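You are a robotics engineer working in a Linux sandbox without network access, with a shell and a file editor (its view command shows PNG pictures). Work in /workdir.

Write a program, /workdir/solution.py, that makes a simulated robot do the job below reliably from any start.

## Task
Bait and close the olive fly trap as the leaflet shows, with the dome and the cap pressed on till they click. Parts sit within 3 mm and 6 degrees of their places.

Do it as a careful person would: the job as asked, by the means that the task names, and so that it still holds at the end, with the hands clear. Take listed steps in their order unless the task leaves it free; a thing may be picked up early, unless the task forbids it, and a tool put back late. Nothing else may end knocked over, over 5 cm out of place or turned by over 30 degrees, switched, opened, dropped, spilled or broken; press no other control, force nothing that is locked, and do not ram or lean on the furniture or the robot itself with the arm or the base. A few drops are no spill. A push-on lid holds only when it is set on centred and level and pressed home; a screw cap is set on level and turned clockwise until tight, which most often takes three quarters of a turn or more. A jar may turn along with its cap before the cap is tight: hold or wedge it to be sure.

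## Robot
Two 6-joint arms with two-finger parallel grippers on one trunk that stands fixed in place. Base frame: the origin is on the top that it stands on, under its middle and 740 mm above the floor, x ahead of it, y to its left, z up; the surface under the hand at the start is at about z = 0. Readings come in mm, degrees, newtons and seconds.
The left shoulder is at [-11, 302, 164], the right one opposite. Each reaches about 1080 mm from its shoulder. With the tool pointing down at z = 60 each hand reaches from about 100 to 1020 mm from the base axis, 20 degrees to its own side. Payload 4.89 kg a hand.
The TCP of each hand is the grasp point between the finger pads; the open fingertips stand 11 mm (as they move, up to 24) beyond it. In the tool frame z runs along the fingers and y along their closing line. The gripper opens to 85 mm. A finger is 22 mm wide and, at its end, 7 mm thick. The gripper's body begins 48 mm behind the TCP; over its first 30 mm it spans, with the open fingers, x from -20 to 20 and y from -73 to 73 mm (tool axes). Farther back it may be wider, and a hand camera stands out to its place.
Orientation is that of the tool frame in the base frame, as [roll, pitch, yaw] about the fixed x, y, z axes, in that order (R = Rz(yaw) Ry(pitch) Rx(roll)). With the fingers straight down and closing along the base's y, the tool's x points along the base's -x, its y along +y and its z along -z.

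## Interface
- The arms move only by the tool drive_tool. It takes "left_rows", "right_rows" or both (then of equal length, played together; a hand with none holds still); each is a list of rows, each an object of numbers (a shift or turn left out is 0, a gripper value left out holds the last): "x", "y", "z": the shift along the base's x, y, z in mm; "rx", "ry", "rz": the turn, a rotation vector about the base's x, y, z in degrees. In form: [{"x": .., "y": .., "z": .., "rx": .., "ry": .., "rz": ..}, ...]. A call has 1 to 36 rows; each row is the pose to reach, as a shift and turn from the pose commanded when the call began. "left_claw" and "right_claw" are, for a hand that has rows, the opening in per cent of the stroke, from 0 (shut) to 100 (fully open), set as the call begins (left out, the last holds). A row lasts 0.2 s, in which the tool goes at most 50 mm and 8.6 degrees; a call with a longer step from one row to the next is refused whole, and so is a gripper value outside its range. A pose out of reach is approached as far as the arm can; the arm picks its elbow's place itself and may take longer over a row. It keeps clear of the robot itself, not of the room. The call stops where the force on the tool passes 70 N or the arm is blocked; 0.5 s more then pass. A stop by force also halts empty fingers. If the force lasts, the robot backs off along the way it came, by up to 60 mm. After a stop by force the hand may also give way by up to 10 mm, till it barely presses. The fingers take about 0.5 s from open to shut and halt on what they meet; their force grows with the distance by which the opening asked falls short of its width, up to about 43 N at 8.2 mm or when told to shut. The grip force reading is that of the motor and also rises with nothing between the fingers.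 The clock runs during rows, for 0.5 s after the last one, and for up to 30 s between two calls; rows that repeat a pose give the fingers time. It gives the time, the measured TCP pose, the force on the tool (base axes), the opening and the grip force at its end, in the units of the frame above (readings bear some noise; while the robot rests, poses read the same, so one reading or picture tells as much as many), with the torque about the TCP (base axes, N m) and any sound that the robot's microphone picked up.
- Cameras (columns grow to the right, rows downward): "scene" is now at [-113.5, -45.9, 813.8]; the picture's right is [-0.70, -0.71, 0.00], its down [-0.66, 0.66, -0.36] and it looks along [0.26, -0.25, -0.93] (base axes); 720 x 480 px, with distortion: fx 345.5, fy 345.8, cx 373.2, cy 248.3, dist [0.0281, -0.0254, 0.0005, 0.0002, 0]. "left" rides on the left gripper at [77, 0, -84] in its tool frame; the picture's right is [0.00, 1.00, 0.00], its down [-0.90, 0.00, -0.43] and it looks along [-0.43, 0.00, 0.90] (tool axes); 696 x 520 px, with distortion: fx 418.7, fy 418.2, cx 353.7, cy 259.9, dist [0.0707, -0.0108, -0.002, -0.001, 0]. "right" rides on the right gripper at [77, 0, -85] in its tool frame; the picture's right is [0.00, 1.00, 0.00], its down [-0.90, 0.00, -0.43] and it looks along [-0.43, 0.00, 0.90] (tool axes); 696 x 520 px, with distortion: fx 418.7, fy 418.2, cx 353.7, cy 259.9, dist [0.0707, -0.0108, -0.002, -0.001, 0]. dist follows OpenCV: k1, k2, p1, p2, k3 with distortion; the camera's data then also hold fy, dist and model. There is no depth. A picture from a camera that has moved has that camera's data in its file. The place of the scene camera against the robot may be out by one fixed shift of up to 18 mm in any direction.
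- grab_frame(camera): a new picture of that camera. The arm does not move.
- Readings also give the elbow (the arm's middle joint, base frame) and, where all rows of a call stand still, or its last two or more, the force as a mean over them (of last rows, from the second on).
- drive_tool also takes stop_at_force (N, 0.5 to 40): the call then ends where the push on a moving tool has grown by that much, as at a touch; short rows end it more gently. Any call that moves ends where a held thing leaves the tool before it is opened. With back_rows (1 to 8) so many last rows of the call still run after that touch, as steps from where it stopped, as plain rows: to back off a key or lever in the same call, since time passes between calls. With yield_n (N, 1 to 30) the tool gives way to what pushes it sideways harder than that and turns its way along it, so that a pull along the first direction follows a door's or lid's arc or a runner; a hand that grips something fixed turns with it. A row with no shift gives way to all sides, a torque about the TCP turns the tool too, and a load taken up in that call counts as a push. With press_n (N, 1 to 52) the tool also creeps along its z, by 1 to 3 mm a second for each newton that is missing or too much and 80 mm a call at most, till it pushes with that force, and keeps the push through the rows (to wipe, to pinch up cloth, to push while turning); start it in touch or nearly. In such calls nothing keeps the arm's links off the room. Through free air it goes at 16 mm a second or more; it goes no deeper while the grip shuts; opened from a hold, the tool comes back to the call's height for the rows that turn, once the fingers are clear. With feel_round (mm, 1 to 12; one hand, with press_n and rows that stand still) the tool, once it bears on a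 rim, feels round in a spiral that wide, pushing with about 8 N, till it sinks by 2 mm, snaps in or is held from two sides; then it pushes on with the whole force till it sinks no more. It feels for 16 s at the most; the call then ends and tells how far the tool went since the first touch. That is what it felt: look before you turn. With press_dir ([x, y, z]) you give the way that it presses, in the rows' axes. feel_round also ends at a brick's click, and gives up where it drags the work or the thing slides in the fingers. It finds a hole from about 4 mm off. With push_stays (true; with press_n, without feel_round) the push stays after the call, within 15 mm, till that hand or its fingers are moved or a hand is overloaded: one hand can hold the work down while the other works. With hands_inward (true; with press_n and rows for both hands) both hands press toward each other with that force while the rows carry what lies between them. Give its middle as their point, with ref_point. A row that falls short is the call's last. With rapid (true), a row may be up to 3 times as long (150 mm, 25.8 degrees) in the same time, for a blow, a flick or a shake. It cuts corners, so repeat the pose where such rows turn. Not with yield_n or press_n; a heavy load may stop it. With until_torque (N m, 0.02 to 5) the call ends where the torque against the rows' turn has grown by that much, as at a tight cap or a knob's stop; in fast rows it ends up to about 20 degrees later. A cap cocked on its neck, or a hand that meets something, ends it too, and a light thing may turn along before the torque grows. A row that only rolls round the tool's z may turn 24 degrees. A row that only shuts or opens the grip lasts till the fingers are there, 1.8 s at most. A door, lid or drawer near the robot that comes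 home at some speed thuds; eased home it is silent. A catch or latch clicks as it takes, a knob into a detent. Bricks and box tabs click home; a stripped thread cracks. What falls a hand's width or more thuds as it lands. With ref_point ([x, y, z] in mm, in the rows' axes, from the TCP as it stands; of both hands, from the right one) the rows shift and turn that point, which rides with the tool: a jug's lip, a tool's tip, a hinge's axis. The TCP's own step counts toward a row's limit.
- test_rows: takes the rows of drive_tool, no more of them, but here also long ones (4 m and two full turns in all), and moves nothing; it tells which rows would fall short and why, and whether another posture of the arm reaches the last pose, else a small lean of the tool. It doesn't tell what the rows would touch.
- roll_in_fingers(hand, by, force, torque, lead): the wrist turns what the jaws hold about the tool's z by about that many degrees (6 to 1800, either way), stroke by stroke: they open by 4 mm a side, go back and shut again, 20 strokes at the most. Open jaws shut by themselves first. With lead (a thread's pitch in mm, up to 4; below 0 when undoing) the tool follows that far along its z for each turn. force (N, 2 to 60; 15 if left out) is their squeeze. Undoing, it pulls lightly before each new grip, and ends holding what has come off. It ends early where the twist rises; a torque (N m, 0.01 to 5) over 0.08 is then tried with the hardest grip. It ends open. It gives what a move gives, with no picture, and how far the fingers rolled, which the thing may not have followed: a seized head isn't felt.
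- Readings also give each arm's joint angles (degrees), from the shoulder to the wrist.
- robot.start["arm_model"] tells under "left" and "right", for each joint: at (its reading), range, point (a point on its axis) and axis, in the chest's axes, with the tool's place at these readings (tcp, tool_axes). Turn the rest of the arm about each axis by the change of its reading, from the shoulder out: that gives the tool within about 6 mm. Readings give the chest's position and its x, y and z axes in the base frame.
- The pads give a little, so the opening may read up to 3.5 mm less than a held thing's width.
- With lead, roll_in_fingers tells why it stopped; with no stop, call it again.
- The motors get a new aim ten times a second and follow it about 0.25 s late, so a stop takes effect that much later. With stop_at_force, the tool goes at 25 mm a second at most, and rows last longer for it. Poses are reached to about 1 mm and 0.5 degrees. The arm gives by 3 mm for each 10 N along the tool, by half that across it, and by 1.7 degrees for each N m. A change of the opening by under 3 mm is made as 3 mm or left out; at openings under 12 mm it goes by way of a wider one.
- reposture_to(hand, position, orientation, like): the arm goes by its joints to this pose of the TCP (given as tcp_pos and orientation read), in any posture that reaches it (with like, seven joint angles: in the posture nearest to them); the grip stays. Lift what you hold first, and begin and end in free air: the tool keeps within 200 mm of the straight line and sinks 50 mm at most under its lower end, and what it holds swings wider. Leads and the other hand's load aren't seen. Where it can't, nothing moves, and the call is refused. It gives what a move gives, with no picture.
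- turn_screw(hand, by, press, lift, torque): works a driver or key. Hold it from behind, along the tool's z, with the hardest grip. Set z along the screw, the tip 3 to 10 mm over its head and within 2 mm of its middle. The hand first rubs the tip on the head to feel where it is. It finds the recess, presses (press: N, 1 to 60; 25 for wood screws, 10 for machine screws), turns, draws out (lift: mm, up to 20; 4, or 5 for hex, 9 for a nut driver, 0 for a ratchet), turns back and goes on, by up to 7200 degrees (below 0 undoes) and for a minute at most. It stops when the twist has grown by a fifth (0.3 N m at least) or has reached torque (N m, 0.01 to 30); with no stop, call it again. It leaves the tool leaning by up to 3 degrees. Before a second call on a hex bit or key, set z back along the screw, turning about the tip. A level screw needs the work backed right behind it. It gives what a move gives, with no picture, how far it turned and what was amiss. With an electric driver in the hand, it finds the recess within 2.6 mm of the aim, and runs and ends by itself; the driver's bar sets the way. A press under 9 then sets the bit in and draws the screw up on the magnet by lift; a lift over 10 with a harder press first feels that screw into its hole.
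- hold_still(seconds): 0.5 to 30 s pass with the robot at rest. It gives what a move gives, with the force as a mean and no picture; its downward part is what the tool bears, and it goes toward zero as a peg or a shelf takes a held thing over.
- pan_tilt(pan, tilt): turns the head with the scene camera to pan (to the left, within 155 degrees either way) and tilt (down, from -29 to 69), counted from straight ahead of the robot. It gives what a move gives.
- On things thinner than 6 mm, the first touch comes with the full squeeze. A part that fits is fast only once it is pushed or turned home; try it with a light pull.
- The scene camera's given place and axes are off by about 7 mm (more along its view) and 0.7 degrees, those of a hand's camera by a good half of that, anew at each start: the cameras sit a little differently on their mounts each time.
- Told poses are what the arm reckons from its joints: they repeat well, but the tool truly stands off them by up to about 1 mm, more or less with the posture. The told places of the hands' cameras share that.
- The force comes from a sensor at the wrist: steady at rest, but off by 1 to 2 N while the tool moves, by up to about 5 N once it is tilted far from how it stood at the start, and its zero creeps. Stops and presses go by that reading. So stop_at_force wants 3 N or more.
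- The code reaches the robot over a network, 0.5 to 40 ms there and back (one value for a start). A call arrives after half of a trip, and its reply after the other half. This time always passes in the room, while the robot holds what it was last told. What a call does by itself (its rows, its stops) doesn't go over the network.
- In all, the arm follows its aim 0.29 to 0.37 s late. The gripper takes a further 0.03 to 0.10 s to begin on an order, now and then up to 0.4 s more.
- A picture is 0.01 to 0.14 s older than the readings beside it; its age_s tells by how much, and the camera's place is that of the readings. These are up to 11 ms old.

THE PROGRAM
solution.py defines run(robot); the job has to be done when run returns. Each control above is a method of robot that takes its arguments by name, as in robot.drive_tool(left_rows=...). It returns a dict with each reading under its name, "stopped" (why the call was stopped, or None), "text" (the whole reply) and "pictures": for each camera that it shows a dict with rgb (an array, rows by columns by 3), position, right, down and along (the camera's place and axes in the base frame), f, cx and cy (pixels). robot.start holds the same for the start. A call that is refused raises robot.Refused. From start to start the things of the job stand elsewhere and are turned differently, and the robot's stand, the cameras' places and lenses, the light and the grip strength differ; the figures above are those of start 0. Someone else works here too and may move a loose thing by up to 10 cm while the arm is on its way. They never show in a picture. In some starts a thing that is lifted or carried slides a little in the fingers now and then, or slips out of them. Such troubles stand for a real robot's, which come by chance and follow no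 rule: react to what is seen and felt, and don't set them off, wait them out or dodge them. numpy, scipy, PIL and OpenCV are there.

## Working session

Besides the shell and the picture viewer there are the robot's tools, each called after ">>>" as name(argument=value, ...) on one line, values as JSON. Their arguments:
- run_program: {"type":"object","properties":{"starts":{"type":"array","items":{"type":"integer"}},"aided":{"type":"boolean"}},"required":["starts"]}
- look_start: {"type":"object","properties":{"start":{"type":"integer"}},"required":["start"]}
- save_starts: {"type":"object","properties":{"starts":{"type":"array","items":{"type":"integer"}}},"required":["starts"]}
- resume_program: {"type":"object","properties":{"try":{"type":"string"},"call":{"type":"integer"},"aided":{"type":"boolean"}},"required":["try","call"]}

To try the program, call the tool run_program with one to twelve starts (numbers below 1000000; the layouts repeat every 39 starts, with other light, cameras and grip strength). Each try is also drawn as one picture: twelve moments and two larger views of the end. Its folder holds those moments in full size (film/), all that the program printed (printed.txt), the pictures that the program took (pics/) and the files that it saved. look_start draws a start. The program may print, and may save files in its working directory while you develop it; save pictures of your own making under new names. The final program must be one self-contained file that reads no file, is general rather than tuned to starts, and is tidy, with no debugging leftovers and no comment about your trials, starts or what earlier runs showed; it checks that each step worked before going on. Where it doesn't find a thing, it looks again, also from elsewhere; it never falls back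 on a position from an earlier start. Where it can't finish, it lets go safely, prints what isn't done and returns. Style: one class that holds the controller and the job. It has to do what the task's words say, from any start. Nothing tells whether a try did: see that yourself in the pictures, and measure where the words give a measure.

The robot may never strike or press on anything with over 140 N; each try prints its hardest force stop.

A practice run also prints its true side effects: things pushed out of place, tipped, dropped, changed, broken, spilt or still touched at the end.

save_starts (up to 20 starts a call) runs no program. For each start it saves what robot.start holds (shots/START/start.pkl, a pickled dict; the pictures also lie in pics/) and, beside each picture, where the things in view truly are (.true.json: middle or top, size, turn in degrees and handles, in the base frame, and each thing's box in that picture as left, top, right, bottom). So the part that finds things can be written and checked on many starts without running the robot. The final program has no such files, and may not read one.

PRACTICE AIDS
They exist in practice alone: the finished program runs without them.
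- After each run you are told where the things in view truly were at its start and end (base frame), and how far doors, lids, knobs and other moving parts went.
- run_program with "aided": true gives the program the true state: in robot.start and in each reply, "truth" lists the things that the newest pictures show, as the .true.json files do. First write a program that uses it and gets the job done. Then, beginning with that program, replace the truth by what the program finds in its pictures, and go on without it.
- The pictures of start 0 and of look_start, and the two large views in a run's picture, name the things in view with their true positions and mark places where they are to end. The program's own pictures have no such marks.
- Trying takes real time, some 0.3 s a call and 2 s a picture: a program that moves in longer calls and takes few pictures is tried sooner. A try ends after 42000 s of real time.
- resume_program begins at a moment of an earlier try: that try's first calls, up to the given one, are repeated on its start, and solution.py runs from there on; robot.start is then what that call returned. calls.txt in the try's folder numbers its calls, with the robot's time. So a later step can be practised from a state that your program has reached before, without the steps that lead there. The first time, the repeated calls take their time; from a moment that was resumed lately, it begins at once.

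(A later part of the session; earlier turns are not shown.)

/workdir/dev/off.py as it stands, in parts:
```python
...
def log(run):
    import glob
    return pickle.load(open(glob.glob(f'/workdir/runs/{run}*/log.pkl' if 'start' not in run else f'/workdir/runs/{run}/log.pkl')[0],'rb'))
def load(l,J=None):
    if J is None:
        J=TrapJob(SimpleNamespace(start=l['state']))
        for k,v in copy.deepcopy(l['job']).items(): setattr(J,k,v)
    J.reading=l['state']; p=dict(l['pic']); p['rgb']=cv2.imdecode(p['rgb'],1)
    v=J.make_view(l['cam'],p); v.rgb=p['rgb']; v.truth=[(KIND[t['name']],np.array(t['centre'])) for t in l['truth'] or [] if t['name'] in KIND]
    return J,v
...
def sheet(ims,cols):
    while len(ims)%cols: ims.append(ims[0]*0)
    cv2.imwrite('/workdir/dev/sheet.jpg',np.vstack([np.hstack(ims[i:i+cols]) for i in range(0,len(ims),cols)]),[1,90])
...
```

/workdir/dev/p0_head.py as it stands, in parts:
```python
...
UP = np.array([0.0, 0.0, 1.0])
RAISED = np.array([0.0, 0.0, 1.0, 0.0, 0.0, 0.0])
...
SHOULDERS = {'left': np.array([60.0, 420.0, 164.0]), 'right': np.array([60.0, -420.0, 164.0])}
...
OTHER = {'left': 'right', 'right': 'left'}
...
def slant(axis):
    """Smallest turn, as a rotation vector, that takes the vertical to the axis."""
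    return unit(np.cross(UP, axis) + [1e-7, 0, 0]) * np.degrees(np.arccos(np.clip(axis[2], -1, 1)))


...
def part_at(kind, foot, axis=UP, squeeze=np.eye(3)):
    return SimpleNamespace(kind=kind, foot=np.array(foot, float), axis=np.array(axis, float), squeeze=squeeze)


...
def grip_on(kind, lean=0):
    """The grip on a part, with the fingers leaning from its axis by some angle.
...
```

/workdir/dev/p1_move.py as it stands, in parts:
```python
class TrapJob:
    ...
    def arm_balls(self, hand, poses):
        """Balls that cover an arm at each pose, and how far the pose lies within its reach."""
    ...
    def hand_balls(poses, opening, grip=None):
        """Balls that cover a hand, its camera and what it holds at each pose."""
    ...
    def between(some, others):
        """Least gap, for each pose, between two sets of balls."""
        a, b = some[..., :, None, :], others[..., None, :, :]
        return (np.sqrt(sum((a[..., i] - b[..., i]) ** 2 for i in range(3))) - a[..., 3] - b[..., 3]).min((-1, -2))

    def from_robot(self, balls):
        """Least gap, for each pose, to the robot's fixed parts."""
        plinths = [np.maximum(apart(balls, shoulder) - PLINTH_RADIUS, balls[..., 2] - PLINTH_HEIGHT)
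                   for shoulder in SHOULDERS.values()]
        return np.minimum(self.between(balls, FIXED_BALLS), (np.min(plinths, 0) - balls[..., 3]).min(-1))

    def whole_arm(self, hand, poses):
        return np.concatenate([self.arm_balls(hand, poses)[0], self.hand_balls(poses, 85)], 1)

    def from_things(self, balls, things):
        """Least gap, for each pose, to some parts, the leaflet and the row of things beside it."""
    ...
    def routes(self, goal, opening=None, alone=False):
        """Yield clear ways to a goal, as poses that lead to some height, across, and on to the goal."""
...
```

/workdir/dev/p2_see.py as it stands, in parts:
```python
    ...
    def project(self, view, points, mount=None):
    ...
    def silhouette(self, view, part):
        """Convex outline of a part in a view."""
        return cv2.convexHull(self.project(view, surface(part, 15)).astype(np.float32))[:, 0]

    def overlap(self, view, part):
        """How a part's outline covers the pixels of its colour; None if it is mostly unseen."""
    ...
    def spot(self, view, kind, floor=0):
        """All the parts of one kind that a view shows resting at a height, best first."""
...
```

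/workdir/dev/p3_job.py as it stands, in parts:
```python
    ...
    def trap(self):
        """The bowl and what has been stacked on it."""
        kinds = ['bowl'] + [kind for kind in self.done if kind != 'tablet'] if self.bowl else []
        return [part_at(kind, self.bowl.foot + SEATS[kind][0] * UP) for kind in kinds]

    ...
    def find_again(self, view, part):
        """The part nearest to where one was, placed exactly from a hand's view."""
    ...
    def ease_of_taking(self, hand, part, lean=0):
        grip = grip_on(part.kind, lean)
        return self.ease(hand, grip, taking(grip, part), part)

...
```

```bash
cd /workdir/dev; grep -vE "^   stock" ../runs/025_start17/dbg.txt | cut -c1-210 | awk '/CALIBRATE/{f=1} f' | head -44 | sed 's/tablet\[[^]]*\] //g; s/basket.*//'
```

```text
CALIBRATE right tablet #13
  #15 t19.9 r n20 [234.2, 121.4, 182.7] [-179.8, 0.2, -164.2] F [0.0, -0.3, 0.5] o 85.3 0.1  
  #16 t21.5 r n5 [188.7, 182.6, 183.5] [179.9, 0.1, -164.8] F [0.3, 0.1, -0.1] o 85.3 0.0  
LOOK 4 right #17 bowl[193,193,22] 
  #19 t23.9 r n7 [194.8, 193.1, 83.0] [179.9, 0.1, -164.8] F [0.1, 0.0, 0.5] o 85.3 0.1  
LOOK 5 right #20 bowl[116,251,22] 
  #22 t27.9 r n16 [194.8, 193.5, 83.1] [179.9, -0.2, -75.3] F [-0.1, 0.1, 0.0] o 85.3 0.1  
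LOOK 6 right #23 bowl[116,251,22] 
  #25 t32.2 r n17 [194.8, 193.5, 82.9] [179.8, -0.1, 15.0] F [-0.2, -0.1, 0.0] o 85.3 0.2  
LOOK 7 right #26 bowl[116,251,22] 
   fit bowl [193.9 194.4   0. ] d [-0.5  0.8  0. ] tilt [0. 0.] sup 0.27 n421
   fit bowl [194.4 194.1   0. ] d [ 0.5 -0.3  0. ] tilt [0. 0.] sup 0.36 n565
 !! calibrate the views of the bowl do not agree
 !! advance the views of the bowl do not agree
STAND_BACK right #26
  #28 t35.8 r n10 [194.7, 193.8, 299.7] [179.8, -0.1, 15.0] F [0.1, 0.5, 0.0] o 85.3 0.0  
LOOK 8 right #29 bowl[116,251,22] 
LOOK 9 scene #31 bowl[116,251,22] 
ADVANCE right tablet #31
LOOK 10 scene #33 bowl[116,251,22] 
MAKE_ROOM right  #33
CALIBRATE right tablet #33
MAKE_ROOM right  #33
  #35 t43.8 l n9 [250.7, 229.2, 619.6] [-179.8, 0.0, 152.2] F [0.4, 0.0, 0.2] o 85.3 0.0  
MAKE_ROOM right  #35
MAKE_ROOM right  #35
MAKE_ROOM right  #35
  #37 t47.0 l n9 [364.1, 116.2, 620.4] [-180.0, -0.1, 151.8] F [-0.3, 0.4, 0.2] o 85.3 0.1  
 !! calibrate there is no clear way for the arm
 !! advance there is no clear way for the arm
STAND_BACK right #37
  #39 t49.0 r n5 [194.6, 193.8, 299.6] [-179.7, -0.3, 15.0] F [-0.1, 0.1, -0.1] o 85.3 0.0  
LOOK 11 right #40 bowl[116,251,22] 
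LOOK 12 scene #42 bowl[116,251,22] 
ADVANCE right tablet #42
LOOK 13 scene #44 bowl[116,251,22] 
MAKE_ROOM right  #44
CALIBRATE right tablet #44
MAKE_ROOM right  #44
  #46 t57.1 l n8 [250.7, 228.8, 619.7] [-180.0, -0.1, 151.7] F [-0.3, -0.2, 0.3] o 85.3 0.0  
MAKE_ROOM right  #46
MAKE_ROOM right  #46
MAKE_ROOM right  #46
  #48 t60.1 l n8 [364.0, 115.7, 620.0] [179.9, 0.1, 152.2] F [-0.5, 0.2, 0.1] o 85.3 0.1  
```

```bash
cd /workdir/dev; python3 - <<'EOF'
from PIL import Image
import glob
ims=[]
for s in (17,30,29,35):
    f=sorted(glob.glob(f'/workdir/runs/025_start{s}/film/*'))
    print(s,[x.split('/')[-1] for x in f][-3:])
    ims.append(Image.open(f[-2]).convert('RGB').resize((800,600)))
W=Image.new('RGB',(1600,1200))
for i,m in enumerate(ims): W.paste(m,(i%2*800,i//2*600))
W.save('sheet.jpg',quality=85)
EOF
```

```text
17 ['09_202s.png', '10_216s.png', '11_236s.png']
30 ['09_367s.png', '10_391s.png', '11_419s.png']
29 ['09_590s.png', '10_635s.png', '11_675s.png']
35 ['09_662s.png', '10_718s.png', '11_729s.png']
```

View /workdir/dev/sheet.jpg

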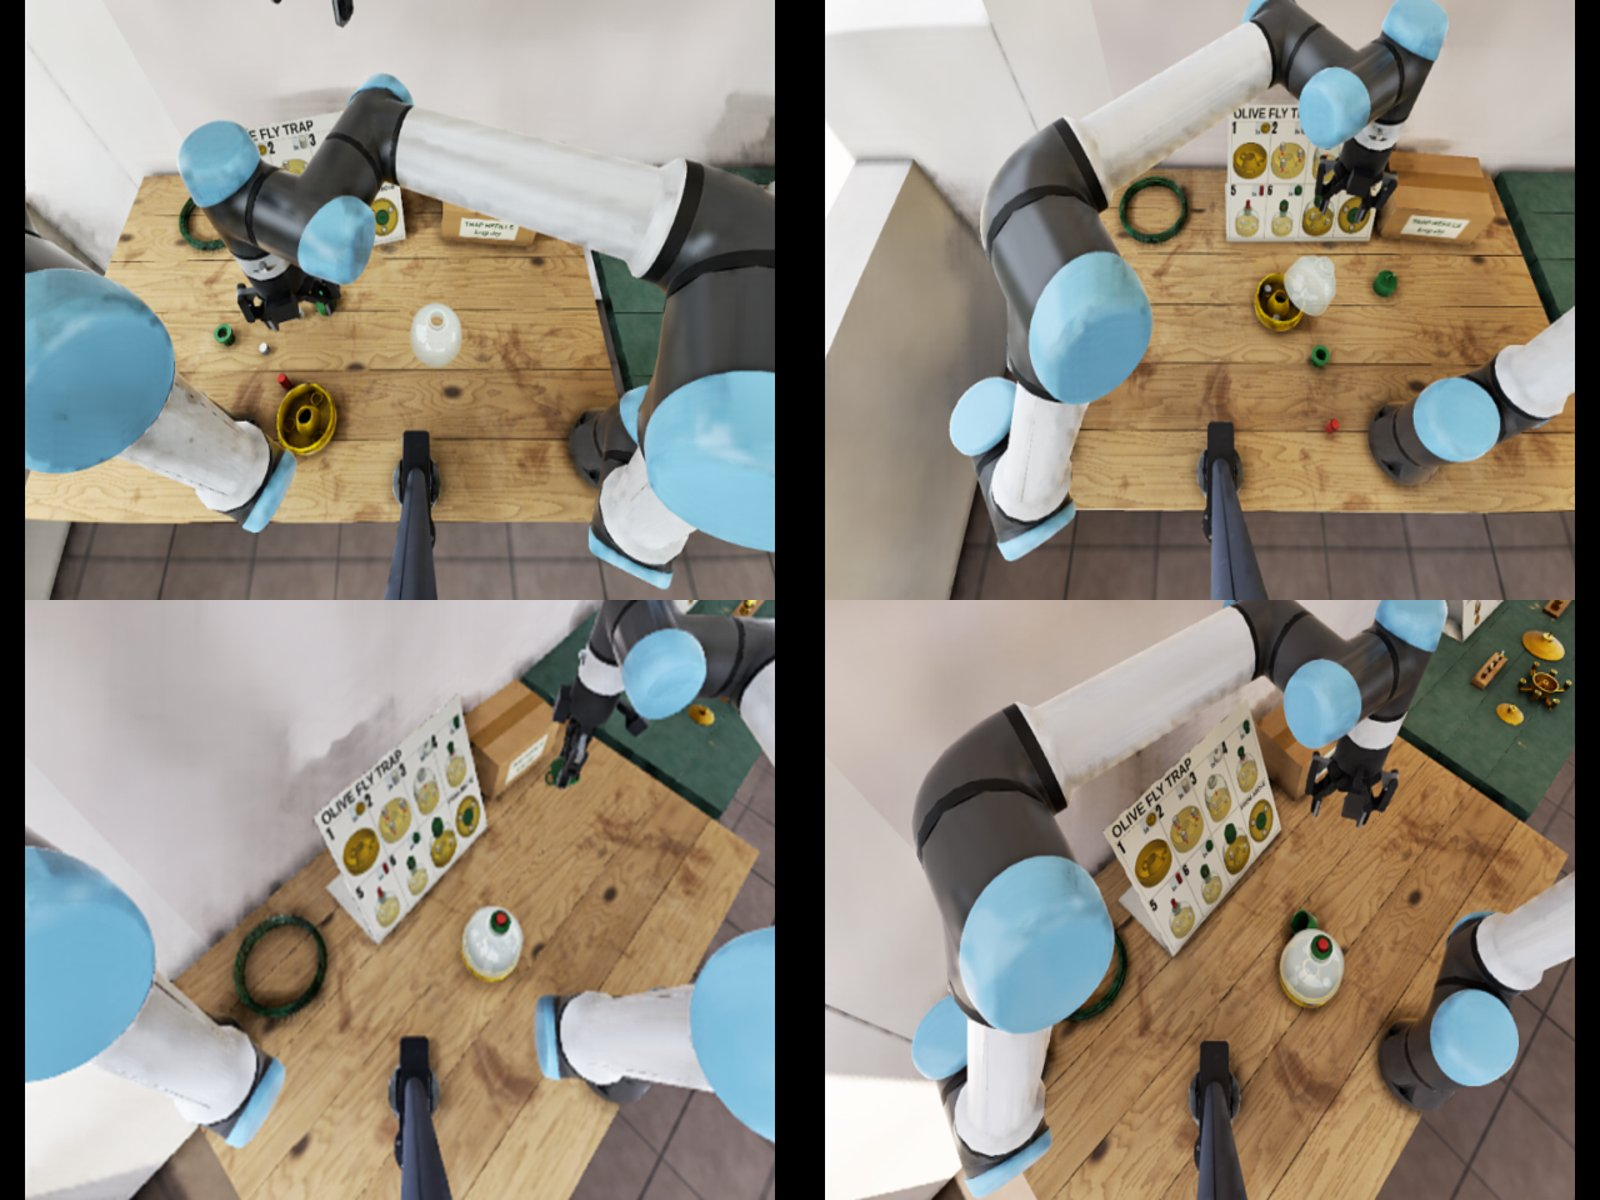

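```bash
cd /workdir/dev; cat > ev.sh <<'EOF'
#!/bin/bash
# ev.sh run from-pattern lines: compact event view
awk -v p="$2" '$0~p{f=1} f' /workdir/runs/$1/dbg.txt | grep -vE "${4:-^   stock|^LOOK|^   fit|^  #}" | grep -vE "^ !! advance|^ADVANCE|^MAKE_ROOM" | head -$3 | cut -c1-${5:-170}
EOF
chmod +x ev.sh; ./ev.sh 025_start0 "INJECTED DROP tablet" 22 "^   stock|^LOOK|^  #|fit (cup|bowl)"; echo; ./ev.sh 025_start29 "INJECTED DROP tablet" 14 "^   fit|^  #" 240 | sed 's/basket\[.*//'
```

```text
INJECTED DROP tablet early 3 11
 !! seat INJECTED tablet early
STAND_BACK right #40
PICK right tablet tablet #47
   fit tablet [ 265.2 -154.9    0. ] d [ 0.2 -0.6  0. ] tilt [0. 0.] sup 0.99 n67
   fit tablet [ 265.1 -155.3    0. ] d [-0.1 -0.4  0. ] tilt [0. 0.] sup 0.90 n61
SEAT right #57
FIT_HELD right  #60
   held True tablet [-3.3 -0.4 34.3] [-0.   0.3] mid [363.3 -15.1  80. ]
FIT_HELD right  #63
   held True tablet [-3.4 -0.6 34.3] [0.  0.1] mid [363.1 -14.8  31.3]
LOWER right   #64
   -> lower 0.4266347647640103 push 6.3
   fit tablet [363.3 -13.7   3.4] d [ 0.8  1.1 -0.6] tilt [ 2.  -2.2] sup 0.81 n55
   fit tablet [291.6 -42.7   3.9] d [ 0.1  0.1 -0.1] tilt [ 1.8 -0.7] sup 0.76 n52
   fit tablet [351.4 -90.2   3.9] d [ 0.1  0.  -0.1] tilt [-0.7 -3.3] sup 0.69 n47
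CALIBRATE left tablet #82
   mount [-3.53, 1.41, -0.74, 0.26, 0.13, 0.12] scene [-4.1 12.9  0. ] leaflet namespace(foot=array([424.,   2.,   0.]), yaw=np.float64(47.0), score=np.float32(0.80302566
PICK left tablet tablet #97
   fit tablet [ 142.9 -243.4    0. ] d [-0.  -0.1  0. ] tilt [0. 0.] sup 1.00 n68
   fit tablet [ 142.8 -243.4    0. ] d [-0.1  0.   0. ] tilt [0. 0.] sup 1.00 n68
SEAT left #107

INJECTED DROP tablet early 4 11
 !! seat INJECTED tablet early
STAND_BACK right #43
LOOK 12 right #46 bowl[260,-180,22] tablet[408,-272,11] tablet[295,44,10] tablet[156,-140,11] 
   stock bowl(261,-179)~1 lure(373,-118)~13 basket(414,-156)~16 tablet(406,-266)~17 tablet(158,-136)~33 dome(353,-387)~33 cap(601,-449)~49 tablet(564,-183)~38
LOOK 13 scene #48 bowl[260,-180,22] tablet[408,-272,11] tablet[295,44,10] tablet[156,-140,11] 
   stock bowl(261,-179)~1 lure(373,-118)~14 basket(414,-156)~17 tablet(406,-266)~18 tablet(155,-139)~30 dome(353,-390)~30 tablet(564,-183)~39 cap(601,-449)~50
LOOK 14 scene #50 bowl[260,-180,22] tablet[408,-272,11] tablet[295,44,10] tablet[156,-140,11] 
   stock bowl(261,-179)~1 lure(373,-118)~15 basket(414,-156)~18 tablet(406,-266)~19 tablet(155,-139)~30 dome(353,-390)~30 tablet(564,-183)~40 cap(601,-449)~51
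PICK right tablet tablet #50
LOOK 15 right #53 bowl[260,-180,22] tablet[408,-272,11] tablet[295,44,10] tablet[156,-140,11] 
   stock bowl(261,-179)~1 tablet(408,-272)~9 lure(373,-118)~16 basket(414,-156)~19 tablet(155,-139)~31 dome(353,-390)~31 tablet(564,-183)~41 cap(601,-449)~52
LOOK 16 right #56 bowl[260,-180,22] tablet[408,-272,11] tablet[295,44,10] tablet[156,-140,11] 
   stock bowl(261,-179)~1 tablet(409,-272)~2 lure(373,-118)~17 basket(414,-156)~20 tablet(155,-139)~32 dome(353,-390)~32 tablet(564,-183)~42 cap(601,-449)~53
```

```bash
cd /workdir/dev; ./ev.sh 025_start29 "INJECTED DROP dome" 32 "^   stock|fit (cup|bowl)" 200 | sed 's/tablet\[[^]]*\] //g; s/basket\[[^]]*\] //; s/lure\[[^]]*\] //' | awk '!/fit dome/ || ++n%4==1' 
```

```text
INJECTED DROP dome early 5 7
 !! seat INJECTED dome early
STAND_BACK right #194
  #196 t218.8 r n8 [264.2, -308.5, 299.4] [179.9, 0.1, -90.0] F [0.3, 0.0, -0.5] o 64.1 0.0  
LOOK 45 right #197 bowl[260,-179,22] dome[337,-353,48] cap[605,-454,29]
LOOK 46 scene #199 bowl[260,-179,22] dome[337,-353,48] cap[605,-454,29]
LOOK 47 scene #201 bowl[260,-179,22] dome[337,-353,48] cap[605,-454,29]
PICK right dome dome #201
  #203 t225.5 r n7 [339.2, -352.6, 220.8] [179.9, 0.1, -90.0] F [-0.2, 0.0, -0.1] o 60.1 0.1  
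LOOK 48 right #204 bowl[260,-179,22] dome[337,-353,48] cap[605,-454,29]
   fit dome [ 338.7 -352.8    0. ] d [ 0.2 -1.7  0. ] tilt [0. 0.] sup 0.89 n286
  #206 t228.2 r n7 [338.7, -352.6, 130.9] [179.9, 0.1, -90.0] F [0.0, 0.1, 0.2] o 60.1 0.0  
LOOK 49 right #207 bowl[260,-179,22] dome[337,-353,48] cap[605,-454,29]
  #208 t230.8 r n3 [338.7, -352.6, 131.0] [179.9, 0.1, -90.0] F [0.0, -0.1, 0.3] o 60.1 0.0  
  #209 t232.8 r n7 [338.4, -352.7, 108.2] [-179.9, -0.2, -90.0] F [0.2, 0.1, -0.3] o 60.1 0.0  
  #210 t234.5 r n4 [338.3, -352.7, 108.1] [-179.9, -0.3, -90.0] F [0.1, 0.1, -0.3] o 43.6 43.1  
  #211 t235.7 r n3 [338.2, -352.6, 123.2] [-179.9, -0.2, -90.0] F [0.1, 0.0, -1.4] o 43.6 43.0  
SEAT right #211
  #213 t237.2 r n8 [283.7, -319.9, 171.4] [-179.6, -0.1, -89.1] F [1.0, -0.1, -0.8] o 32.0 0.0  stopped in row 5 (right hand): the held thing left the tool; the commanded pose is now the measured one
 !! seat the dome slipped out of the fingers
STAND_BACK right #213
  #215 t239.5 r n8 [282.8, -319.7, 299.3] [-179.8, -0.1, -89.7] F [0.0, -0.4, -1.0] o 32.0 0.1  
LOOK 50 right #216 bowl[260,-179,22] dome[329,-336,48] cap[605,-454,29]
LOOK 51 scene #218 bowl[260,-179,22] dome[329,-336,48] cap[605,-454,29]
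LOOK 52 scene #220 bowl[260,-179,22] dome[329,-336,48] cap[605,-454,29]
PICK right dome dome #220
  #222 t246.6 r n7 [331.0, -334.2, 220.3] [-180.0, 0.0, -90.2] F [-0.3, 0.1, -0.5] o 60.1 0.1  
LOOK 53 right #223 bowl[260,-179,22] dome[329,-336,48] cap[605,-454,29]
  #225 t249.3 r n7 [330.2, -335.3, 130.9] [-180.0, 0.0, -90.2] F [0.1, -0.4, -0.1] o 60.1 0.0  
LOOK 54 right #226 bowl[260,-179,22] dome[329,-336,48] cap[605,-454,29]
```

```bash
cd /workdir/dev; cat > t.py <<'EOF'
from off import *
L=log('025_start29'); ims=[]
for i in (12,13):
    J,v=load(L[i]); im=np.ascontiguousarray(v.rgb[:,:,::-1]); print(J.leaflet,J.upset)
    for p in J.spot(v,'tablet'):
        print(i,p.foot,p.axis,p.cover); cv2.polylines(im,[J.silhouette(v,p).astype(np.int32)],True,(255,0,255))
    for q in ([295,44,10],[564,-183,10]): cv2.circle(im,tuple(J.project(v,np.array(q,float)).astype(int)),15,(0,0,255))
    ims.append(cv2.resize(im,(870,620),interpolation=cv2.INTER_CUBIC))
sheet(ims,2)
EOF
python3 t.py
```

```text
namespace(foot=array([424., -65.,   0.]), yaw=np.float64(47.0), score=np.float32(0.8714394)) {'tablet'}
12 [736.71   1.93  10.  ] [-0.5   0.87 -0.  ] namespace(score=np.float64(0.7305161376964053), drift=array([0.01, 0.14]), bare=np.float64(0.14342629482071714), ground=np.float64(0.8876404494382022))
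12 [ 564.   -183.11   10.  ] [-0.87  0.5   0.  ] namespace(score=np.float64(0.5652819778237572), drift=array([-0.06, -0.14]), bare=np.float64(0.09600862998921252), ground=np.float64(0.6703096539162113))
namespace(foot=array([424., -65.,   0.]), yaw=np.float64(47.0), score=np.float32(0.8714394)) {'tablet'}
13 [ 154.86 -138.94    0.  ] [0. 0. 1.] namespace(score=np.float64(0.8695652173913043), drift=array([-0.  ,  0.11]), bare=np.float64(0.021739130434782608), ground=np.float64(0.9117647058823529))
13 [ 406.08 -269.47    0.  ] [0. 0. 1.] namespace(score=np.float64(0.7674418604651163), drift=array([-0.01, -0.11]), bare=np.float64(0.05813953488372093), ground=np.float64(1.0))
```

View /workdir/dev/sheet.jpg

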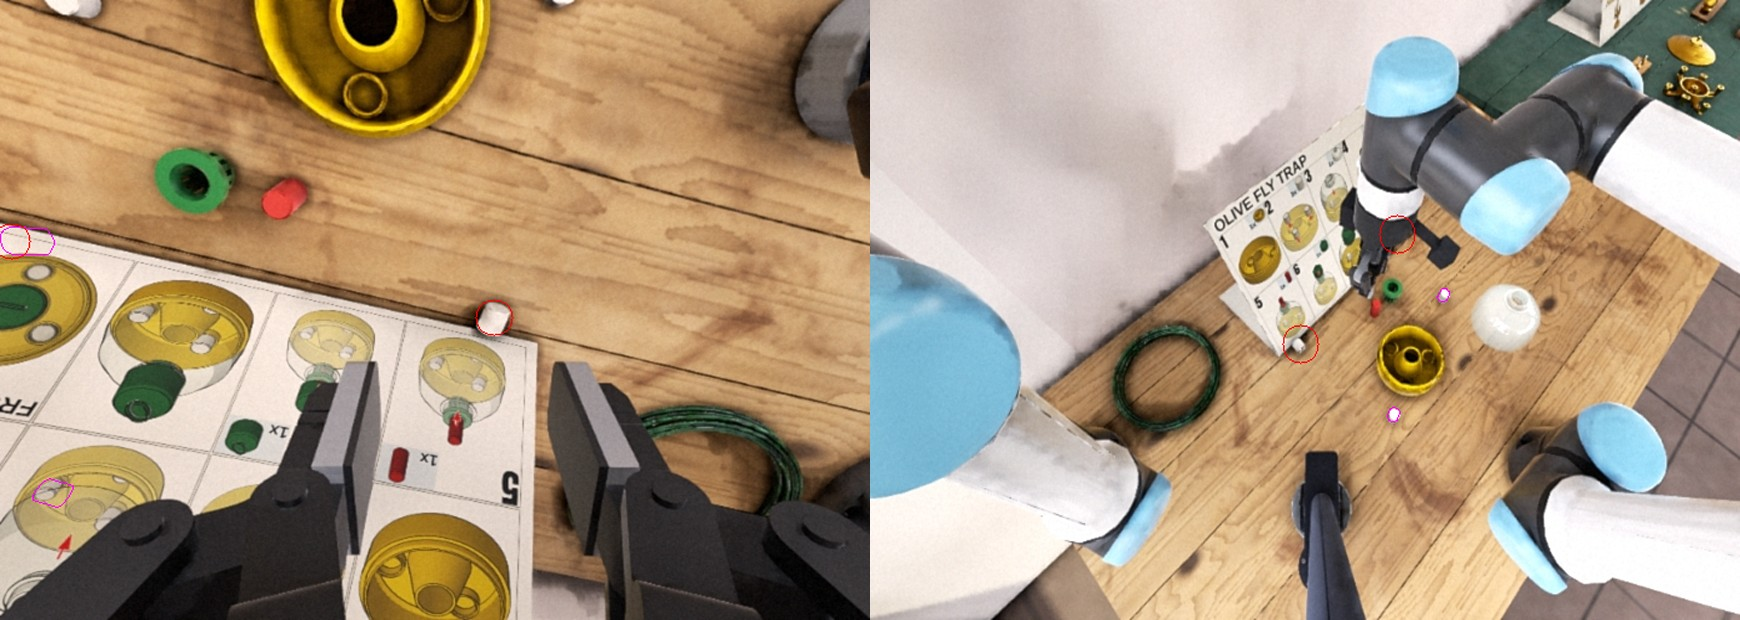

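```bash
cd /workdir/dev; ./ev.sh 025_start29 "INJECTED DROP cap" 400 "^   stock|fit (cup|bowl|dome)" 200 | sed 's/bowl\[[^]]*\] //; s/tablet\[[^]]*\] //g; s/basket\[[^]]*\] //; s/lure\[[^]]*\] //; s/dome\[[^]]*\] //' | awk '!/fit cap/ || /sup (0.[89]|1)/' | grep -v "scene" | head -64
```

```text
INJECTED DROP cap early 4 18
 !! seat INJECTED cap early
STAND_BACK right #444
  #446 t502.7 r n7 [543.1, -402.8, 300.0] [-179.8, 0.2, -150.0] F [0.3, -0.4, -0.5] o 72.0 0.1  
LOOK 91 right #447 cap[574,-574,26]
PICK right cap cap #451
  #453 t509.2 r n10 [585.0, -587.3, 181.5] [179.9, 0.2, -149.9] F [0.4, -0.2, -0.3] o 68.0 0.0  
LOOK 94 right #454 cap[574,-574,26]
   fit cap [ 571.6 -570.2   26. ] d [-2.9 -2.6 -0.3] tilt [66.2 59.6] sup 0.81 n72
   fit cap [ 571.6 -570.2   26. ] d [-2.9 -2.5 -0.3] tilt [66.2 59.6] sup 0.81 n72
   fit cap [ 594.9 -595.7   26.1] d [ 2.9  2.5 -0.2] tilt [-66.2 -60.6] sup 0.85 n74
   fit cap [ 594.9 -595.6   26. ] d [-2.1 -5.1 -0.3] tilt [-65.8 -60.6] sup 0.86 n73
 !! pick the cap does not rest as it seemed to
STAND_BACK right #454
  #456 t513.7 r n7 [585.1, -587.1, 299.7] [179.8, -0.2, -150.0] F [0.1, -0.5, -0.6] o 68.0 0.0  
LOOK 95 right #457 cap[574,-574,26]
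BRING right cap left #461
PICK right cap cap #461
  #463 t519.7 r n7 [581.9, -581.3, 182.0] [179.8, -0.2, -149.9] F [0.4, -0.6, -0.1] o 68.0 0.0  
LOOK 98 right #464 cap[574,-574,26]
   fit cap [ 594.8 -595.7   26. ] d [-0.  -0.1  0. ] tilt [-66.3 -60.7] sup 0.84 n70
   fit cap [ 571.6 -570.3   25.8] d [-2.8 -2.5 -0.5] tilt [66.1 59. ] sup 0.86 n78
   fit cap [ 594.8 -595.8   26.2] d [ 2.9  2.4 -0.1] tilt [-66.5 -60.7] sup 0.85 n72
   fit cap [ 594.7 -595.6   26.1] d [-2.1 -4.9 -0.2] tilt [-66.  -60.8] sup 0.84 n70
  #466 t526.2 r n17 [592.8, -594.0, 104.5] [-179.9, -53.6, 131.6] F [1.7, -0.9, -0.7] o 68.0 0.0  
LOOK 99 right #467 cap[574,-574,26]
  #468 t530.0 r n4 [593.2, -591.8, 104.2] [179.9, -57.9, 137.9] F [1.6, -0.5, -0.8] o 68.0 0.1  
  #469 t534.4 r n19 [593.0, -592.0, 34.8] [179.9, -57.9, 137.9] F [2.3, -0.8, -0.3] o 68.0 0.1  
  #470 t536.1 r n4 [593.4, -592.1, 35.3] [179.9, -58.0, 138.4] F [2.9, -1.0, 1.5] o 50.0 35.6  
  #471 t537.3 r n3 [593.2, -592.0, 49.8] [179.9, -57.9, 138.4] F [2.2, -0.5, -1.2] o 50.0 35.2  
SET_DOWN right left #471
  #473 t542.2 r n20 [462.6, -351.2, 91.9] [-179.8, 30.1, -125.4] F [0.9, -0.2, -0.9] o 49.7 35.8  
  #474 t543.7 r n4 [455.7, -338.1, 92.2] [179.9, 35.1, -120.1] F [0.6, -0.2, -0.4] o 49.7 35.1  
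LOOK 100 right #475 cap[460,-328,65]
FIT_HELD right  #475
   held True cap [ 2.4  0.4 40.4] [ 0.2 26.1] mid [ 464.5 -322.1   77. ]
  #476 t547.5 r n7 [452.3, -343.0, 46.2] [-180.0, 26.7, -119.8] F [0.7, 0.1, -0.2] o 40.0 0.1  stopped in row 5 (right hand): the held thing left the tool; the commanded pose is now the measured one
 !! set_down the cap slipped out of the fingers
 !! bring the cap slipped out of the fingers
STAND_BACK right #476
  #478 t550.4 r n11 [452.4, -343.3, 300.4] [-179.9, 0.2, -120.2] F [-0.1, 0.1, -0.6] o 40.0 0.2  
LOOK 101 right #479 cap[480,-286,26]
PICK right cap cap #483
  #485 t556.9 r n8 [487.5, -271.9, 182.0] [179.8, -0.1, -120.2] F [0.5, -0.4, -0.2] o 68.0 0.1  
LOOK 104 right #486 cap[480,-286,26]
   fit cap [ 492.  -259.4   26.1] d [-2.3 -0.5 -0.2] tilt [ 83.  -33.9] sup 0.91 n75
 !! pick the cap does not rest as it seemed to
STAND_BACK right #486
  #488 t561.8 r n7 [487.4, -271.9, 299.9] [179.9, 0.0, -119.7] F [0.3, 0.3, -0.9] o 68.0 0.0  
LOOK 105 right #489 cap[480,-286,26]
BRING right cap left #493
PICK right cap cap #493
  #495 t568.5 r n7 [485.0, -277.3, 181.8] [179.9, 0.0, -119.7] F [0.5, -0.1, 0.2] o 68.0 0.0  
LOOK 108 right #496 cap[480,-286,26]
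   fit cap [ 492.  -259.3   26. ] d [ 0.   0.  -0.1] tilt [ 82.9 -33.9] sup 0.96 n79
  #498 t571.8 r n11 [480.7, -287.2, 105.3] [179.9, 44.6, -112.5] F [0.8, -0.1, -0.2] o 68.0 0.0  
LOOK 109 right #499 cap[480,-286,26]
   fit cap [ 492.  -259.    25.9] d [ 0.   0.4 -0.1] tilt [ 82.9 -33.4] sup 0.91 n75
  #500 t573.7 r n3 [480.8, -287.2, 105.5] [-179.9, 44.2, -112.0] F [0.8, -0.3, -0.7] o 68.0 0.0  
  #501 t578.0 r n18 [481.3, -286.4, 37.5] [-179.9, 44.2, -112.0] F [0.8, -0.1, -0.5] o 68.0 0.0  
  #502 t579.7 r n4 [481.2, -286.7, 38.0] [-179.9, 44.2, -112.0] F [0.7, -0.4, -0.2] o 46.8 38.6  
  #503 t580.9 r n3 [480.9, -286.6, 52.2] [-179.9, 44.2, -112.0] F [0.9, -0.1, -1.2] o 46.8 38.7  
SET_DOWN right left #503
  #505 t584.3 r n16 [462.9, -289.6, 90.2] [-179.7, -44.2, -105.3] F [-0.2, 0.4, 0.6] o 40.3 0.0  stopped in row 14 (right hand): the held thing left the tool; the commanded pose is now the measured on
```

```bash
cd /workdir/dev; F='s/bowl\[[^]]*\] //; s/tablet\[[^]]*\] //g; s/cap\[[^]]*\]//; s/lure\[[^]]*\] //; s/dome\[[^]]*\] //'; ./ev.sh 025_start35 "INJECTED DROP basket" 400 "^   stock|fit (cup|bowl|dome)|scene" 230 | sed "$F" | awk '!/fit basket/ || /sup (0.[789]|1)/' | awk '!/VETO/ || ++n%6==1' | head -48 | sed 's/ F \[[^]]*\]//'
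```

```text
INJECTED DROP basket early 3 9
 !! seat INJECTED basket early
STAND_BACK right #228
  #230 t260.8 r n7 [178.0, -158.5, 299.6] [180.0, 0.0, 180.0] o 62.7 0.0  
LOOK 48 right #231 
BRING right basket left #235
PICK right basket basket #235
  #237 t270.0 r n20 [82.6, -13.8, 168.2] [-180.0, 0.1, -44.8] o 58.8 0.1  
  #238 t271.2 r n3 [82.3, -14.1, 168.2] [-180.0, 0.0, -44.9] o 58.8 0.2  
LOOK 51 right #239 
   fit basket [84.5 -5.  38. ] d [ 0.3 -0.8  0. ] tilt [178.2   0. ] sup 0.87 n104
 !! pick the basket does not rest as it seemed to
 !! bring the basket does not rest as it seemed to
STAND_BACK right #239
  #241 t273.7 r n8 [81.9, -14.1, 300.0] [-180.0, 0.0, -44.9] o 58.8 0.0  
LOOK 52 right #242 
BRING right basket left #246
PICK right basket basket #246
  #248 t282.7 r n8 [84.7, -5.1, 168.1] [179.8, 0.2, -30.3] o 44.8 0.0  
LOOK 55 right #249 
   fit basket [84.6 -5.1 38. ] d [ 0.1 -0.1  0. ] tilt [178.2   0. ] sup 0.85 n99
   fit basket [84.6 -5.1 38. ] d [ 0.9 -0.4  0. ] tilt [178.2   0. ] sup 0.85 n99
  #251 t288.8 r n20 [98.2, -5.0, 129.5] [-179.9, -43.8, -165.5] o 44.8 0.0  
  #252 t290.6 r n6 [99.0, -5.0, 74.8] [-179.8, -48.1, 180.0] o 44.8 0.1  
LOOK 56 right #253 
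  #254 t293.2 r n3 [98.9, -5.0, 74.8] [-179.8, -48.1, 180.0] o 44.8 0.0  
  #255 t296.0 r n11 [99.8, -4.9, 36.4] [-179.8, -48.1, 180.0] o 44.8 0.1  
  #256 t297.6 r n4 [99.9, -4.9, 36.5] [-179.8, -48.1, 180.0] o 29.7 44.8  
  #257 t298.8 r n3 [99.9, -5.0, 51.3] [-179.8, -48.1, 180.0] o 29.7 44.5  
SET_DOWN right left #257
  #259 t304.2 r n20 [134.4, 106.0, 113.8] [179.8, 30.9, -74.3] o 29.7 44.7  
  #260 t306.4 r n8 [144.2, 135.7, 88.4] [-179.9, 52.9, -44.9] o 29.7 44.9  
LOOK 57 right #261 basket[130,150,76] dome[221,-214,82]
FIT_HELD right  #261
   held True basket [12.4 -1.1  9.6] [  0.  132.5] mid [131.7 149.8  76.1]
  #262 t308.8 r n8 [142.9, 135.8, 35.8] [179.5, 55.5, -45.2] o 29.7 45.2  
LOWER right  #262
  #263 t309.6 r n1 [142.8, 135.7, 33.7] [179.5, 55.5, -45.2] o 29.7 44.9  
  #264 t310.4 r n1 [142.8, 135.4, 31.8] [-179.8, 55.9, -45.2] o 29.7 44.8  
  #265 t311.4 r n1 [142.8, 135.6, 29.9] [-179.8, 55.2, -44.6] o 29.7 44.9  
  #266 t312.3 r n1 [143.0, 135.4, 29.8] [-179.7, 55.8, -44.7] o 29.7 44.8  
   -> lower 0.2433800352828932 push 5.9
  #267 t313.3 r n2 [143.0, 135.4, 29.8] [-179.7, 55.6, -44.6] o 29.7 45.1  
  #268 t314.9 r n4 [142.8, 135.8, 28.7] [-179.7, 55.6, -44.6] o 45.6 0.1  
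  #269 t316.7 r n6 [142.8, 135.2, 99.1] [-179.6, 55.6, -44.6] o 45.6 0.1  
BRING right basket left #271
  #273 t321.3 l n9 [250.7, 228.6, 619.3] [179.9, 0.3, 152.1] o 24.4 0.1  
PICK right basket basket #273
```

```bash
cd /workdir/dev; grep -B8 -A6 -m1 "does not sit right" ../runs/025_start0/dbg.txt | cut -c1-150 | sed 's/basket.*//'; F='s/bowl\[[^]]*\] //; s/tablet\[[^]]*\] //g; s/cap\[[^]]*\]//; s/lure\[[^]]*\] //; s/basket\[[^]]*\] //'; ./ev.sh 025_start26 "INJECTED DROP dome" 30 "^   fit|^  #" 130 | sed "$F"
```

```text
   -> lower 0.42364102221569766 push 5.2
  #156 t189.7 l n2 [295.0, -45.3, 38.3] [-179.8, 1.5, -7.4] F [-0.3, 0.8, 3.2] o 20.0 41.6  
  #157 t191.4 l n4 [294.7, -45.2, 37.1] [-179.8, 1.3, -7.7] F [0.1, 0.2, 0.8] o 24.4 0.1  
  #158 t193.1 l n5 [294.8, -45.3, 87.0] [-179.8, 1.3, -7.7] F [0.3, 0.3, -0.1] o 24.4 0.1  
LOOK 35 left #159 bowl[335,-50,22] tablet[362,-15,15] tablet[351,-91,15] tablet[291,-44,15] 
   fit bowl [334.3 -50.5   0. ] d [-0.2  0.1  0. ] tilt [0. 0.] sup 0.88 n269
   fit cup [290.6 -44.7   4. ] d [-0.1 -0.3  0. ] tilt [0. 0.] sup 0.64 n73
   fit tablet [289.8 -44.7   3.6] d [-0.9 -0.  -0.4] tilt [-0.5  2. ] sup 0.79 n54
 !! seat the tablet does not sit right
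 !! advance the tablet does not sit right
STAND_BACK left #159
  #161 t196.2 l n10 [294.2, -44.9, 299.2] [179.8, -0.1, -30.0] F [0.0, 0.5, -0.2] o 24.4 0.0  
LOOK 36 left #162 bowl[335,-50,22] tablet[362,-15,15] tablet[351,-91,15] tablet[291,-44,15] 
   stock bowl(334,-51)~1 dome(279,-386)~13 cap(321,-224)~16 lure(410,-151)~18 
LOOK 37 scene #164 bowl[335,-50,22] tablet[362,-15,15] tablet[351,-91,15] tablet[291,-44,15] 
INJECTED DROP dome early 5 14
 !! seat INJECTED dome early
STAND_BACK right #209
LOOK 47 right #212 lure[134,-54,
   stock bowl(242,-205)~1 cap(384,-266)~12 lure(133,-53)~15 basket(396,-150)~20
LOOK 48 scene #214 lure[134,-54,
   stock bowl(242,-205)~1 cap(384,-266)~13 lure(133,-53)~16 basket(396,-150)~21
SEARCH right dome #214
SEARCH_TRAP right dome #214
LOOK 49 right #217 lure[134,-54,
SURVEY right  #217
LOOK 50 scene #223 lure[134,-54,
   stock bowl(242,-205)~1 cap(384,-266)~14 lure(133,-53)~17 basket(396,-150)~22
LOOK 51 left #224 lure[134,-54,2
   stock bowl(242,-205)~1 cap(384,-266)~15 lure(133,-53)~18 basket(396,-150)~23
LOOK 52 scene #228 lure[134,-54,
   stock bowl(242,-205)~1 cap(384,-266)~16 lure(133,-53)~19 basket(396,-150)~24
LOOK 53 right #229 lure[134,-54,
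   stock bowl(242,-205)~1 cap(384,-266)~17 lure(133,-53)~20 basket(396,-150)~25
LOOK 54 scene #233 lure[134,-54,
   stock bowl(242,-205)~1 cap(384,-266)~18 lure(133,-53)~21 basket(396,-150)~26
LOOK 55 right #234 lure[134,-54,
   stock bowl(242,-205)~1 cap(384,-266)~19 lure(133,-53)~22 basket(396,-150)~27
LOOK 56 scene #238 lure[134,-54,
   stock bowl(242,-205)~1 cap(384,-266)~20 lure(133,-53)~23 basket(396,-150)~28
LOOK 57 right #239 lure[134,-54,
   stock bowl(242,-205)~1 cap(384,-266)~21 lure(133,-53)~24 basket(396,-150)~29
LOOK 58 scene #243 lure[134,-54,
   stock bowl(242,-205)~1 cap(384,-266)~22 lure(133,-53)~25 basket(396,-150)~30
LOOK 59 right #244 lure[134,-54,
```

```bash
cd /workdir/dev; cat > t.py <<'EOF'
from off import *
ims=[]
J,v=load(log('025_start0')[35]); p=part_at('tablet',[289.8,-44.7,3.6]); print(J.overlap(v,p),J.wood)
px=J.project(v,p.foot+22*UP).astype(int); print('top rgb',v.rgb[px[1]-3:px[1]+3,px[0]-3:px[0]+3].mean((0,1)))
ims.append(cv2.resize(np.ascontiguousarray(v.rgb[:,:,::-1]),(600,450)))
L=log('025_start26')
for i in (48,49):
    J,v=load(L[i]); print([t for t in v.truth if t[0]=='dome'])
    ims.append(cv2.resize(np.ascontiguousarray(v.rgb[:,:,::-1]),(600,450)))
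sheet(ims,3)
EOF
python3 t.py; ./ev.sh 025_start35 "INJECTED DROP basket" 400 "^   stock|fit |scene" 200 | awk '/PICK right basket basket #273/{f=1} f' | awk '!/VETO/ || ++n%6==1' | head -16 | sed 's/ F \[[^]]*\]//; s/bowl.*basket/basket/'; grep -m1 -A3 "no clear way" ../runs/025_start35/dbg.txt | head -2
```

```text
namespace(score=np.float64(0.04569247866110631), drift=array([-0.94, -0.03]), bare=np.float64(0.6347217102838186), ground=np.float64(0.9951948745328351)) {'left': (np.float32(0.21219444), np.float32(0.3051324)), 'right': (np.float32(0.20613098), np.float32(0.30583096)), 'scene': (np.float32(0.25996637), np.float32(0.3226657))}
top rgb [119.83 105.5   88.08]
[('dome', array([ 401., -213.,   48.]))]
[('dome', array([ 401., -213.,   48.]))]
PICK right basket basket #273
  #275 t324.6 r n13 [130.4, 149.6, 171.4] [-179.7, 0.1, -74.8] o 58.5 0.1  
LOOK 59 right #276 basket[119,141,18] lure[152,24,22] dome[221,-214,82]
 !! pick there is no clear way for the arm
 !! bring there is no clear way for the arm
STAND_BACK right #276
  #278 t329.2 r n8 [130.1, 150.0, 299.9] [179.8, 0.0, -75.3] o 58.5 0.0  
LOOK 60 right #279 basket[119,141,18] lure[152,24,22] dome[221,-214,82]
BRING right basket left #283
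PICK right basket basket #283
  #285 t335.8 r n8 [119.7, 141.2, 172.4] [179.8, 0.0, -75.3] o 58.5 0.1  
LOOK 63 right #286 basket[119,141,18] lure[152,24,22] dome[221,-214,82] cap[409,-223,29]
 !! pick there is no clear way for the arm
 !! bring there is no clear way for the arm
STAND_BACK right #286
  #288 t340.4 r n8 [119.5, 141.6, 299.4] [179.9, -0.2, -74.8] o 58.5 0.0  
 !! pick there is no clear way for the arm
 !! bring there is no clear way for the arm
```

View /workdir/dev/sheet.jpg

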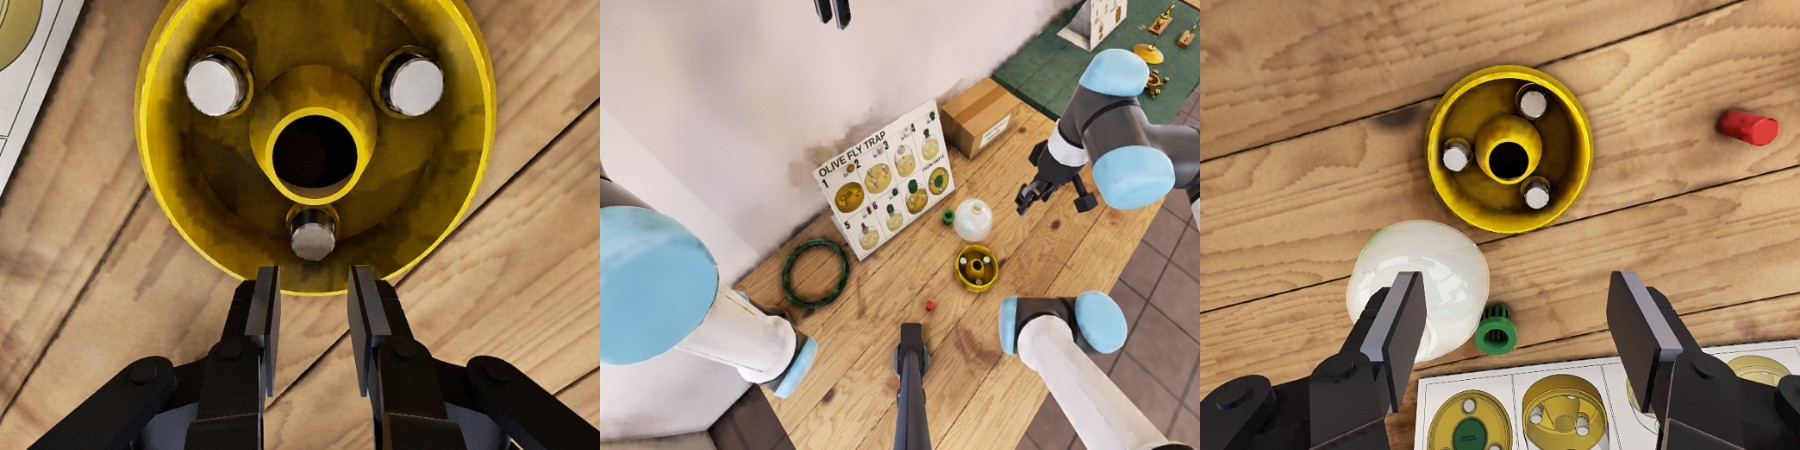

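```bash
cd /workdir/dev; cat > t.py <<'EOF'
from off import *
np.set_printoptions(precision=0,suppress=True,linewidth=200)
def terms(J,hand,P,opening):
    arm,reach=J.arm_balls(hand,P); tool=J.hand_balls(P,opening,J.held); idle=J.whole_arm(OTHER[hand],J.aims[OTHER[hand]][None])
    d=dict(gap=J.from_things(tool,J.loose+J.trap()),reach=reach,self=J.between(tool,arm[:,:8]),armth=J.from_things(arm[:,2:],J.loose+J.trap()),fixT=J.from_robot(tool),fixA=J.from_robot(arm[:,8:]),idle=J.between(np.concatenate([tool,arm],1),idle),floor=(tool[...,2]-tool[...,3]).min(1))
    return ' '.join(f'{k}={v.min():.0f}' for k,v in d.items() if v.min()<19)
if __name__=='__main__':
  L=log('025_start35')
  for i in (62,63):
    J,v=load(L[i]); b=[p for p in J.loose if p.kind=='basket'][0]
    if i==63: b=J.find_again(v,b)
    print(i,b.foot,slant(b.axis),J.aims)
    for h in SHOULDERS:
      for lean in (35,-35,45,-45,55,-55,90,-90):
        g=grip_on('basket',lean); m,p=J.ease_of_taking(h,b,lean)
        if h=='right': print(h,lean,round(m),p,terms(J,h,p[None],58),'|',terms(J,h,(p+RAISED*50)[None],58),[any(len(w) for w in J.routes(p+RAISED*50,58,a)) for a in (0,1)])
EOF
python3 t.py; grep -E "^   fit basket|PICK|!! pick" ../runs/025_start35/dbg.txt | awk '/#273/{f=1} f' | awk '!/fit/ || /sup (0.[89]|1)/' | head -20
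```

```text
62 [135. 131.  14.] [-43. -64.   0.] {'left': array([251., 229., 619.,   0.,  -0., -28.]), 'right': array([130., 150., 300.,   0.,  -0., 105.])}
right 35 34 [ 98. 156.  34.  -0. -42. 326.] gap=6 idle=-63 floor=14 | idle=-50 [False, False]
right -35 34 [ 98. 156.  34.  -0.  42. 146.] gap=6 idle=-63 floor=14 | idle=-50 [False, True]
right 45 34 [100. 155.  36.  -0. -32. 326.] gap=6 idle=-48 floor=15 | idle=-39 [False, False]
right -45 34 [100. 155.  36.  -0.  32. 146.] gap=6 idle=-48 floor=15 | idle=-36 [False, True]
right 55 32 [102. 153.  38.  -0. -22. 326.] gap=6 idle=-22 floor=16 | idle=-41 [False, True]
right -55 32 [102. 153.  38.  -0.  22. 146.] gap=6 idle=-22 floor=16 | idle=-7 [False, True]
right 90 34 [111. 148.  39.  -0.  13. 326.] gap=6 idle=5 floor=17 | idle=12 [True, True]
right -90 34 [111. 148.  39.  -0. -13. 146.] gap=6 floor=17 |  [True, True]
63 [134. 131.  14.] [-43. -63.   0.] {'left': array([251., 229., 619.,   0.,  -0., -28.]), 'right': array([120., 141., 172.,   0.,  -0., 105.])}
right 35 34 [ 97. 156.  35.  -0. -41. 326.] gap=6 idle=-62 floor=15 | idle=-49 [False, False]
right -35 34 [ 97. 156.  35.  -0.  41. 146.] gap=6 idle=-62 floor=15 | idle=-49 [False, True]
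right 45 34 [ 99. 154.  37.  -0. -31. 326.] gap=6 idle=-45 floor=16 | idle=-38 [False, False]
right -45 34 [ 99. 154.  37.  -0.  31. 146.] gap=6 idle=-45 floor=16 | idle=-34 [False, True]
right 55 31 [102. 153.  38.  -0. -21. 326.] gap=6 idle=-22 floor=17 | idle=-40 [False, True]
right -55 31 [102. 153.  38.  -0.  21. 146.] gap=6 idle=-19 floor=17 | idle=-4 [False, True]
right 90 34 [110. 147.  39.  -0.  14. 326.] gap=6 idle=7 floor=17 | idle=14 [True, True]
right -90 34 [110. 147.  39.  -0. -14. 146.] gap=6 floor=17 |  [True, True]
PICK right basket basket #273
   fit basket [135.4 131.3  13.9] d [-0.  -0.4  0. ] tilt [-42.8 -64.3] sup 0.83 n97
   fit basket [135.4 131.3  13.9] d [-0.  -0.4  0. ] tilt [-42.8 -64.3] sup 0.83 n97
 !! pick there is no clear way for the arm
PICK right basket basket #283
   fit basket [134.3 130.8  13.6] d [-1.  -0.5 -0.3] tilt [-42.6 -63.3] sup 0.80 n94
 !! pick there is no clear way for the arm
PICK right basket basket #295
   fit basket [134.8 132.   13.4] d [-0.4 -0.1 -0.5] tilt [-41.9 -62.7] sup 0.84 n98
 !! pick there is no clear way for the arm
PICK right basket basket #305
   fit basket [134.5 132.   13.3] d [-0.3 -0.1 -0.1] tilt [-41.4 -62.5] sup 0.81 n95
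 !! pick there is no clear way for the arm
PICK right basket basket #319
   fit basket [134.6 132.2  13.4] d [0.1 0.3 0.1] tilt [-41.5 -62.7] sup 0.84 n98
   fit basket [134.8 132.1  13.6] d [-0.2 -0.2 -0.3] tilt [-42.  -63.6] sup 0.83 n97
 !! pick there is no clear way for the arm
PICK right basket basket #331
   fit basket [134.6 131.9  13.4] d [ 0.  -0.3  0. ] tilt [-41.8 -62.3] sup 0.85 n99
   fit basket [134.1 130.7  13.5] d [-1.1 -1.2 -0.4] tilt [-42.5 -62.9] sup 0.81 n95
```

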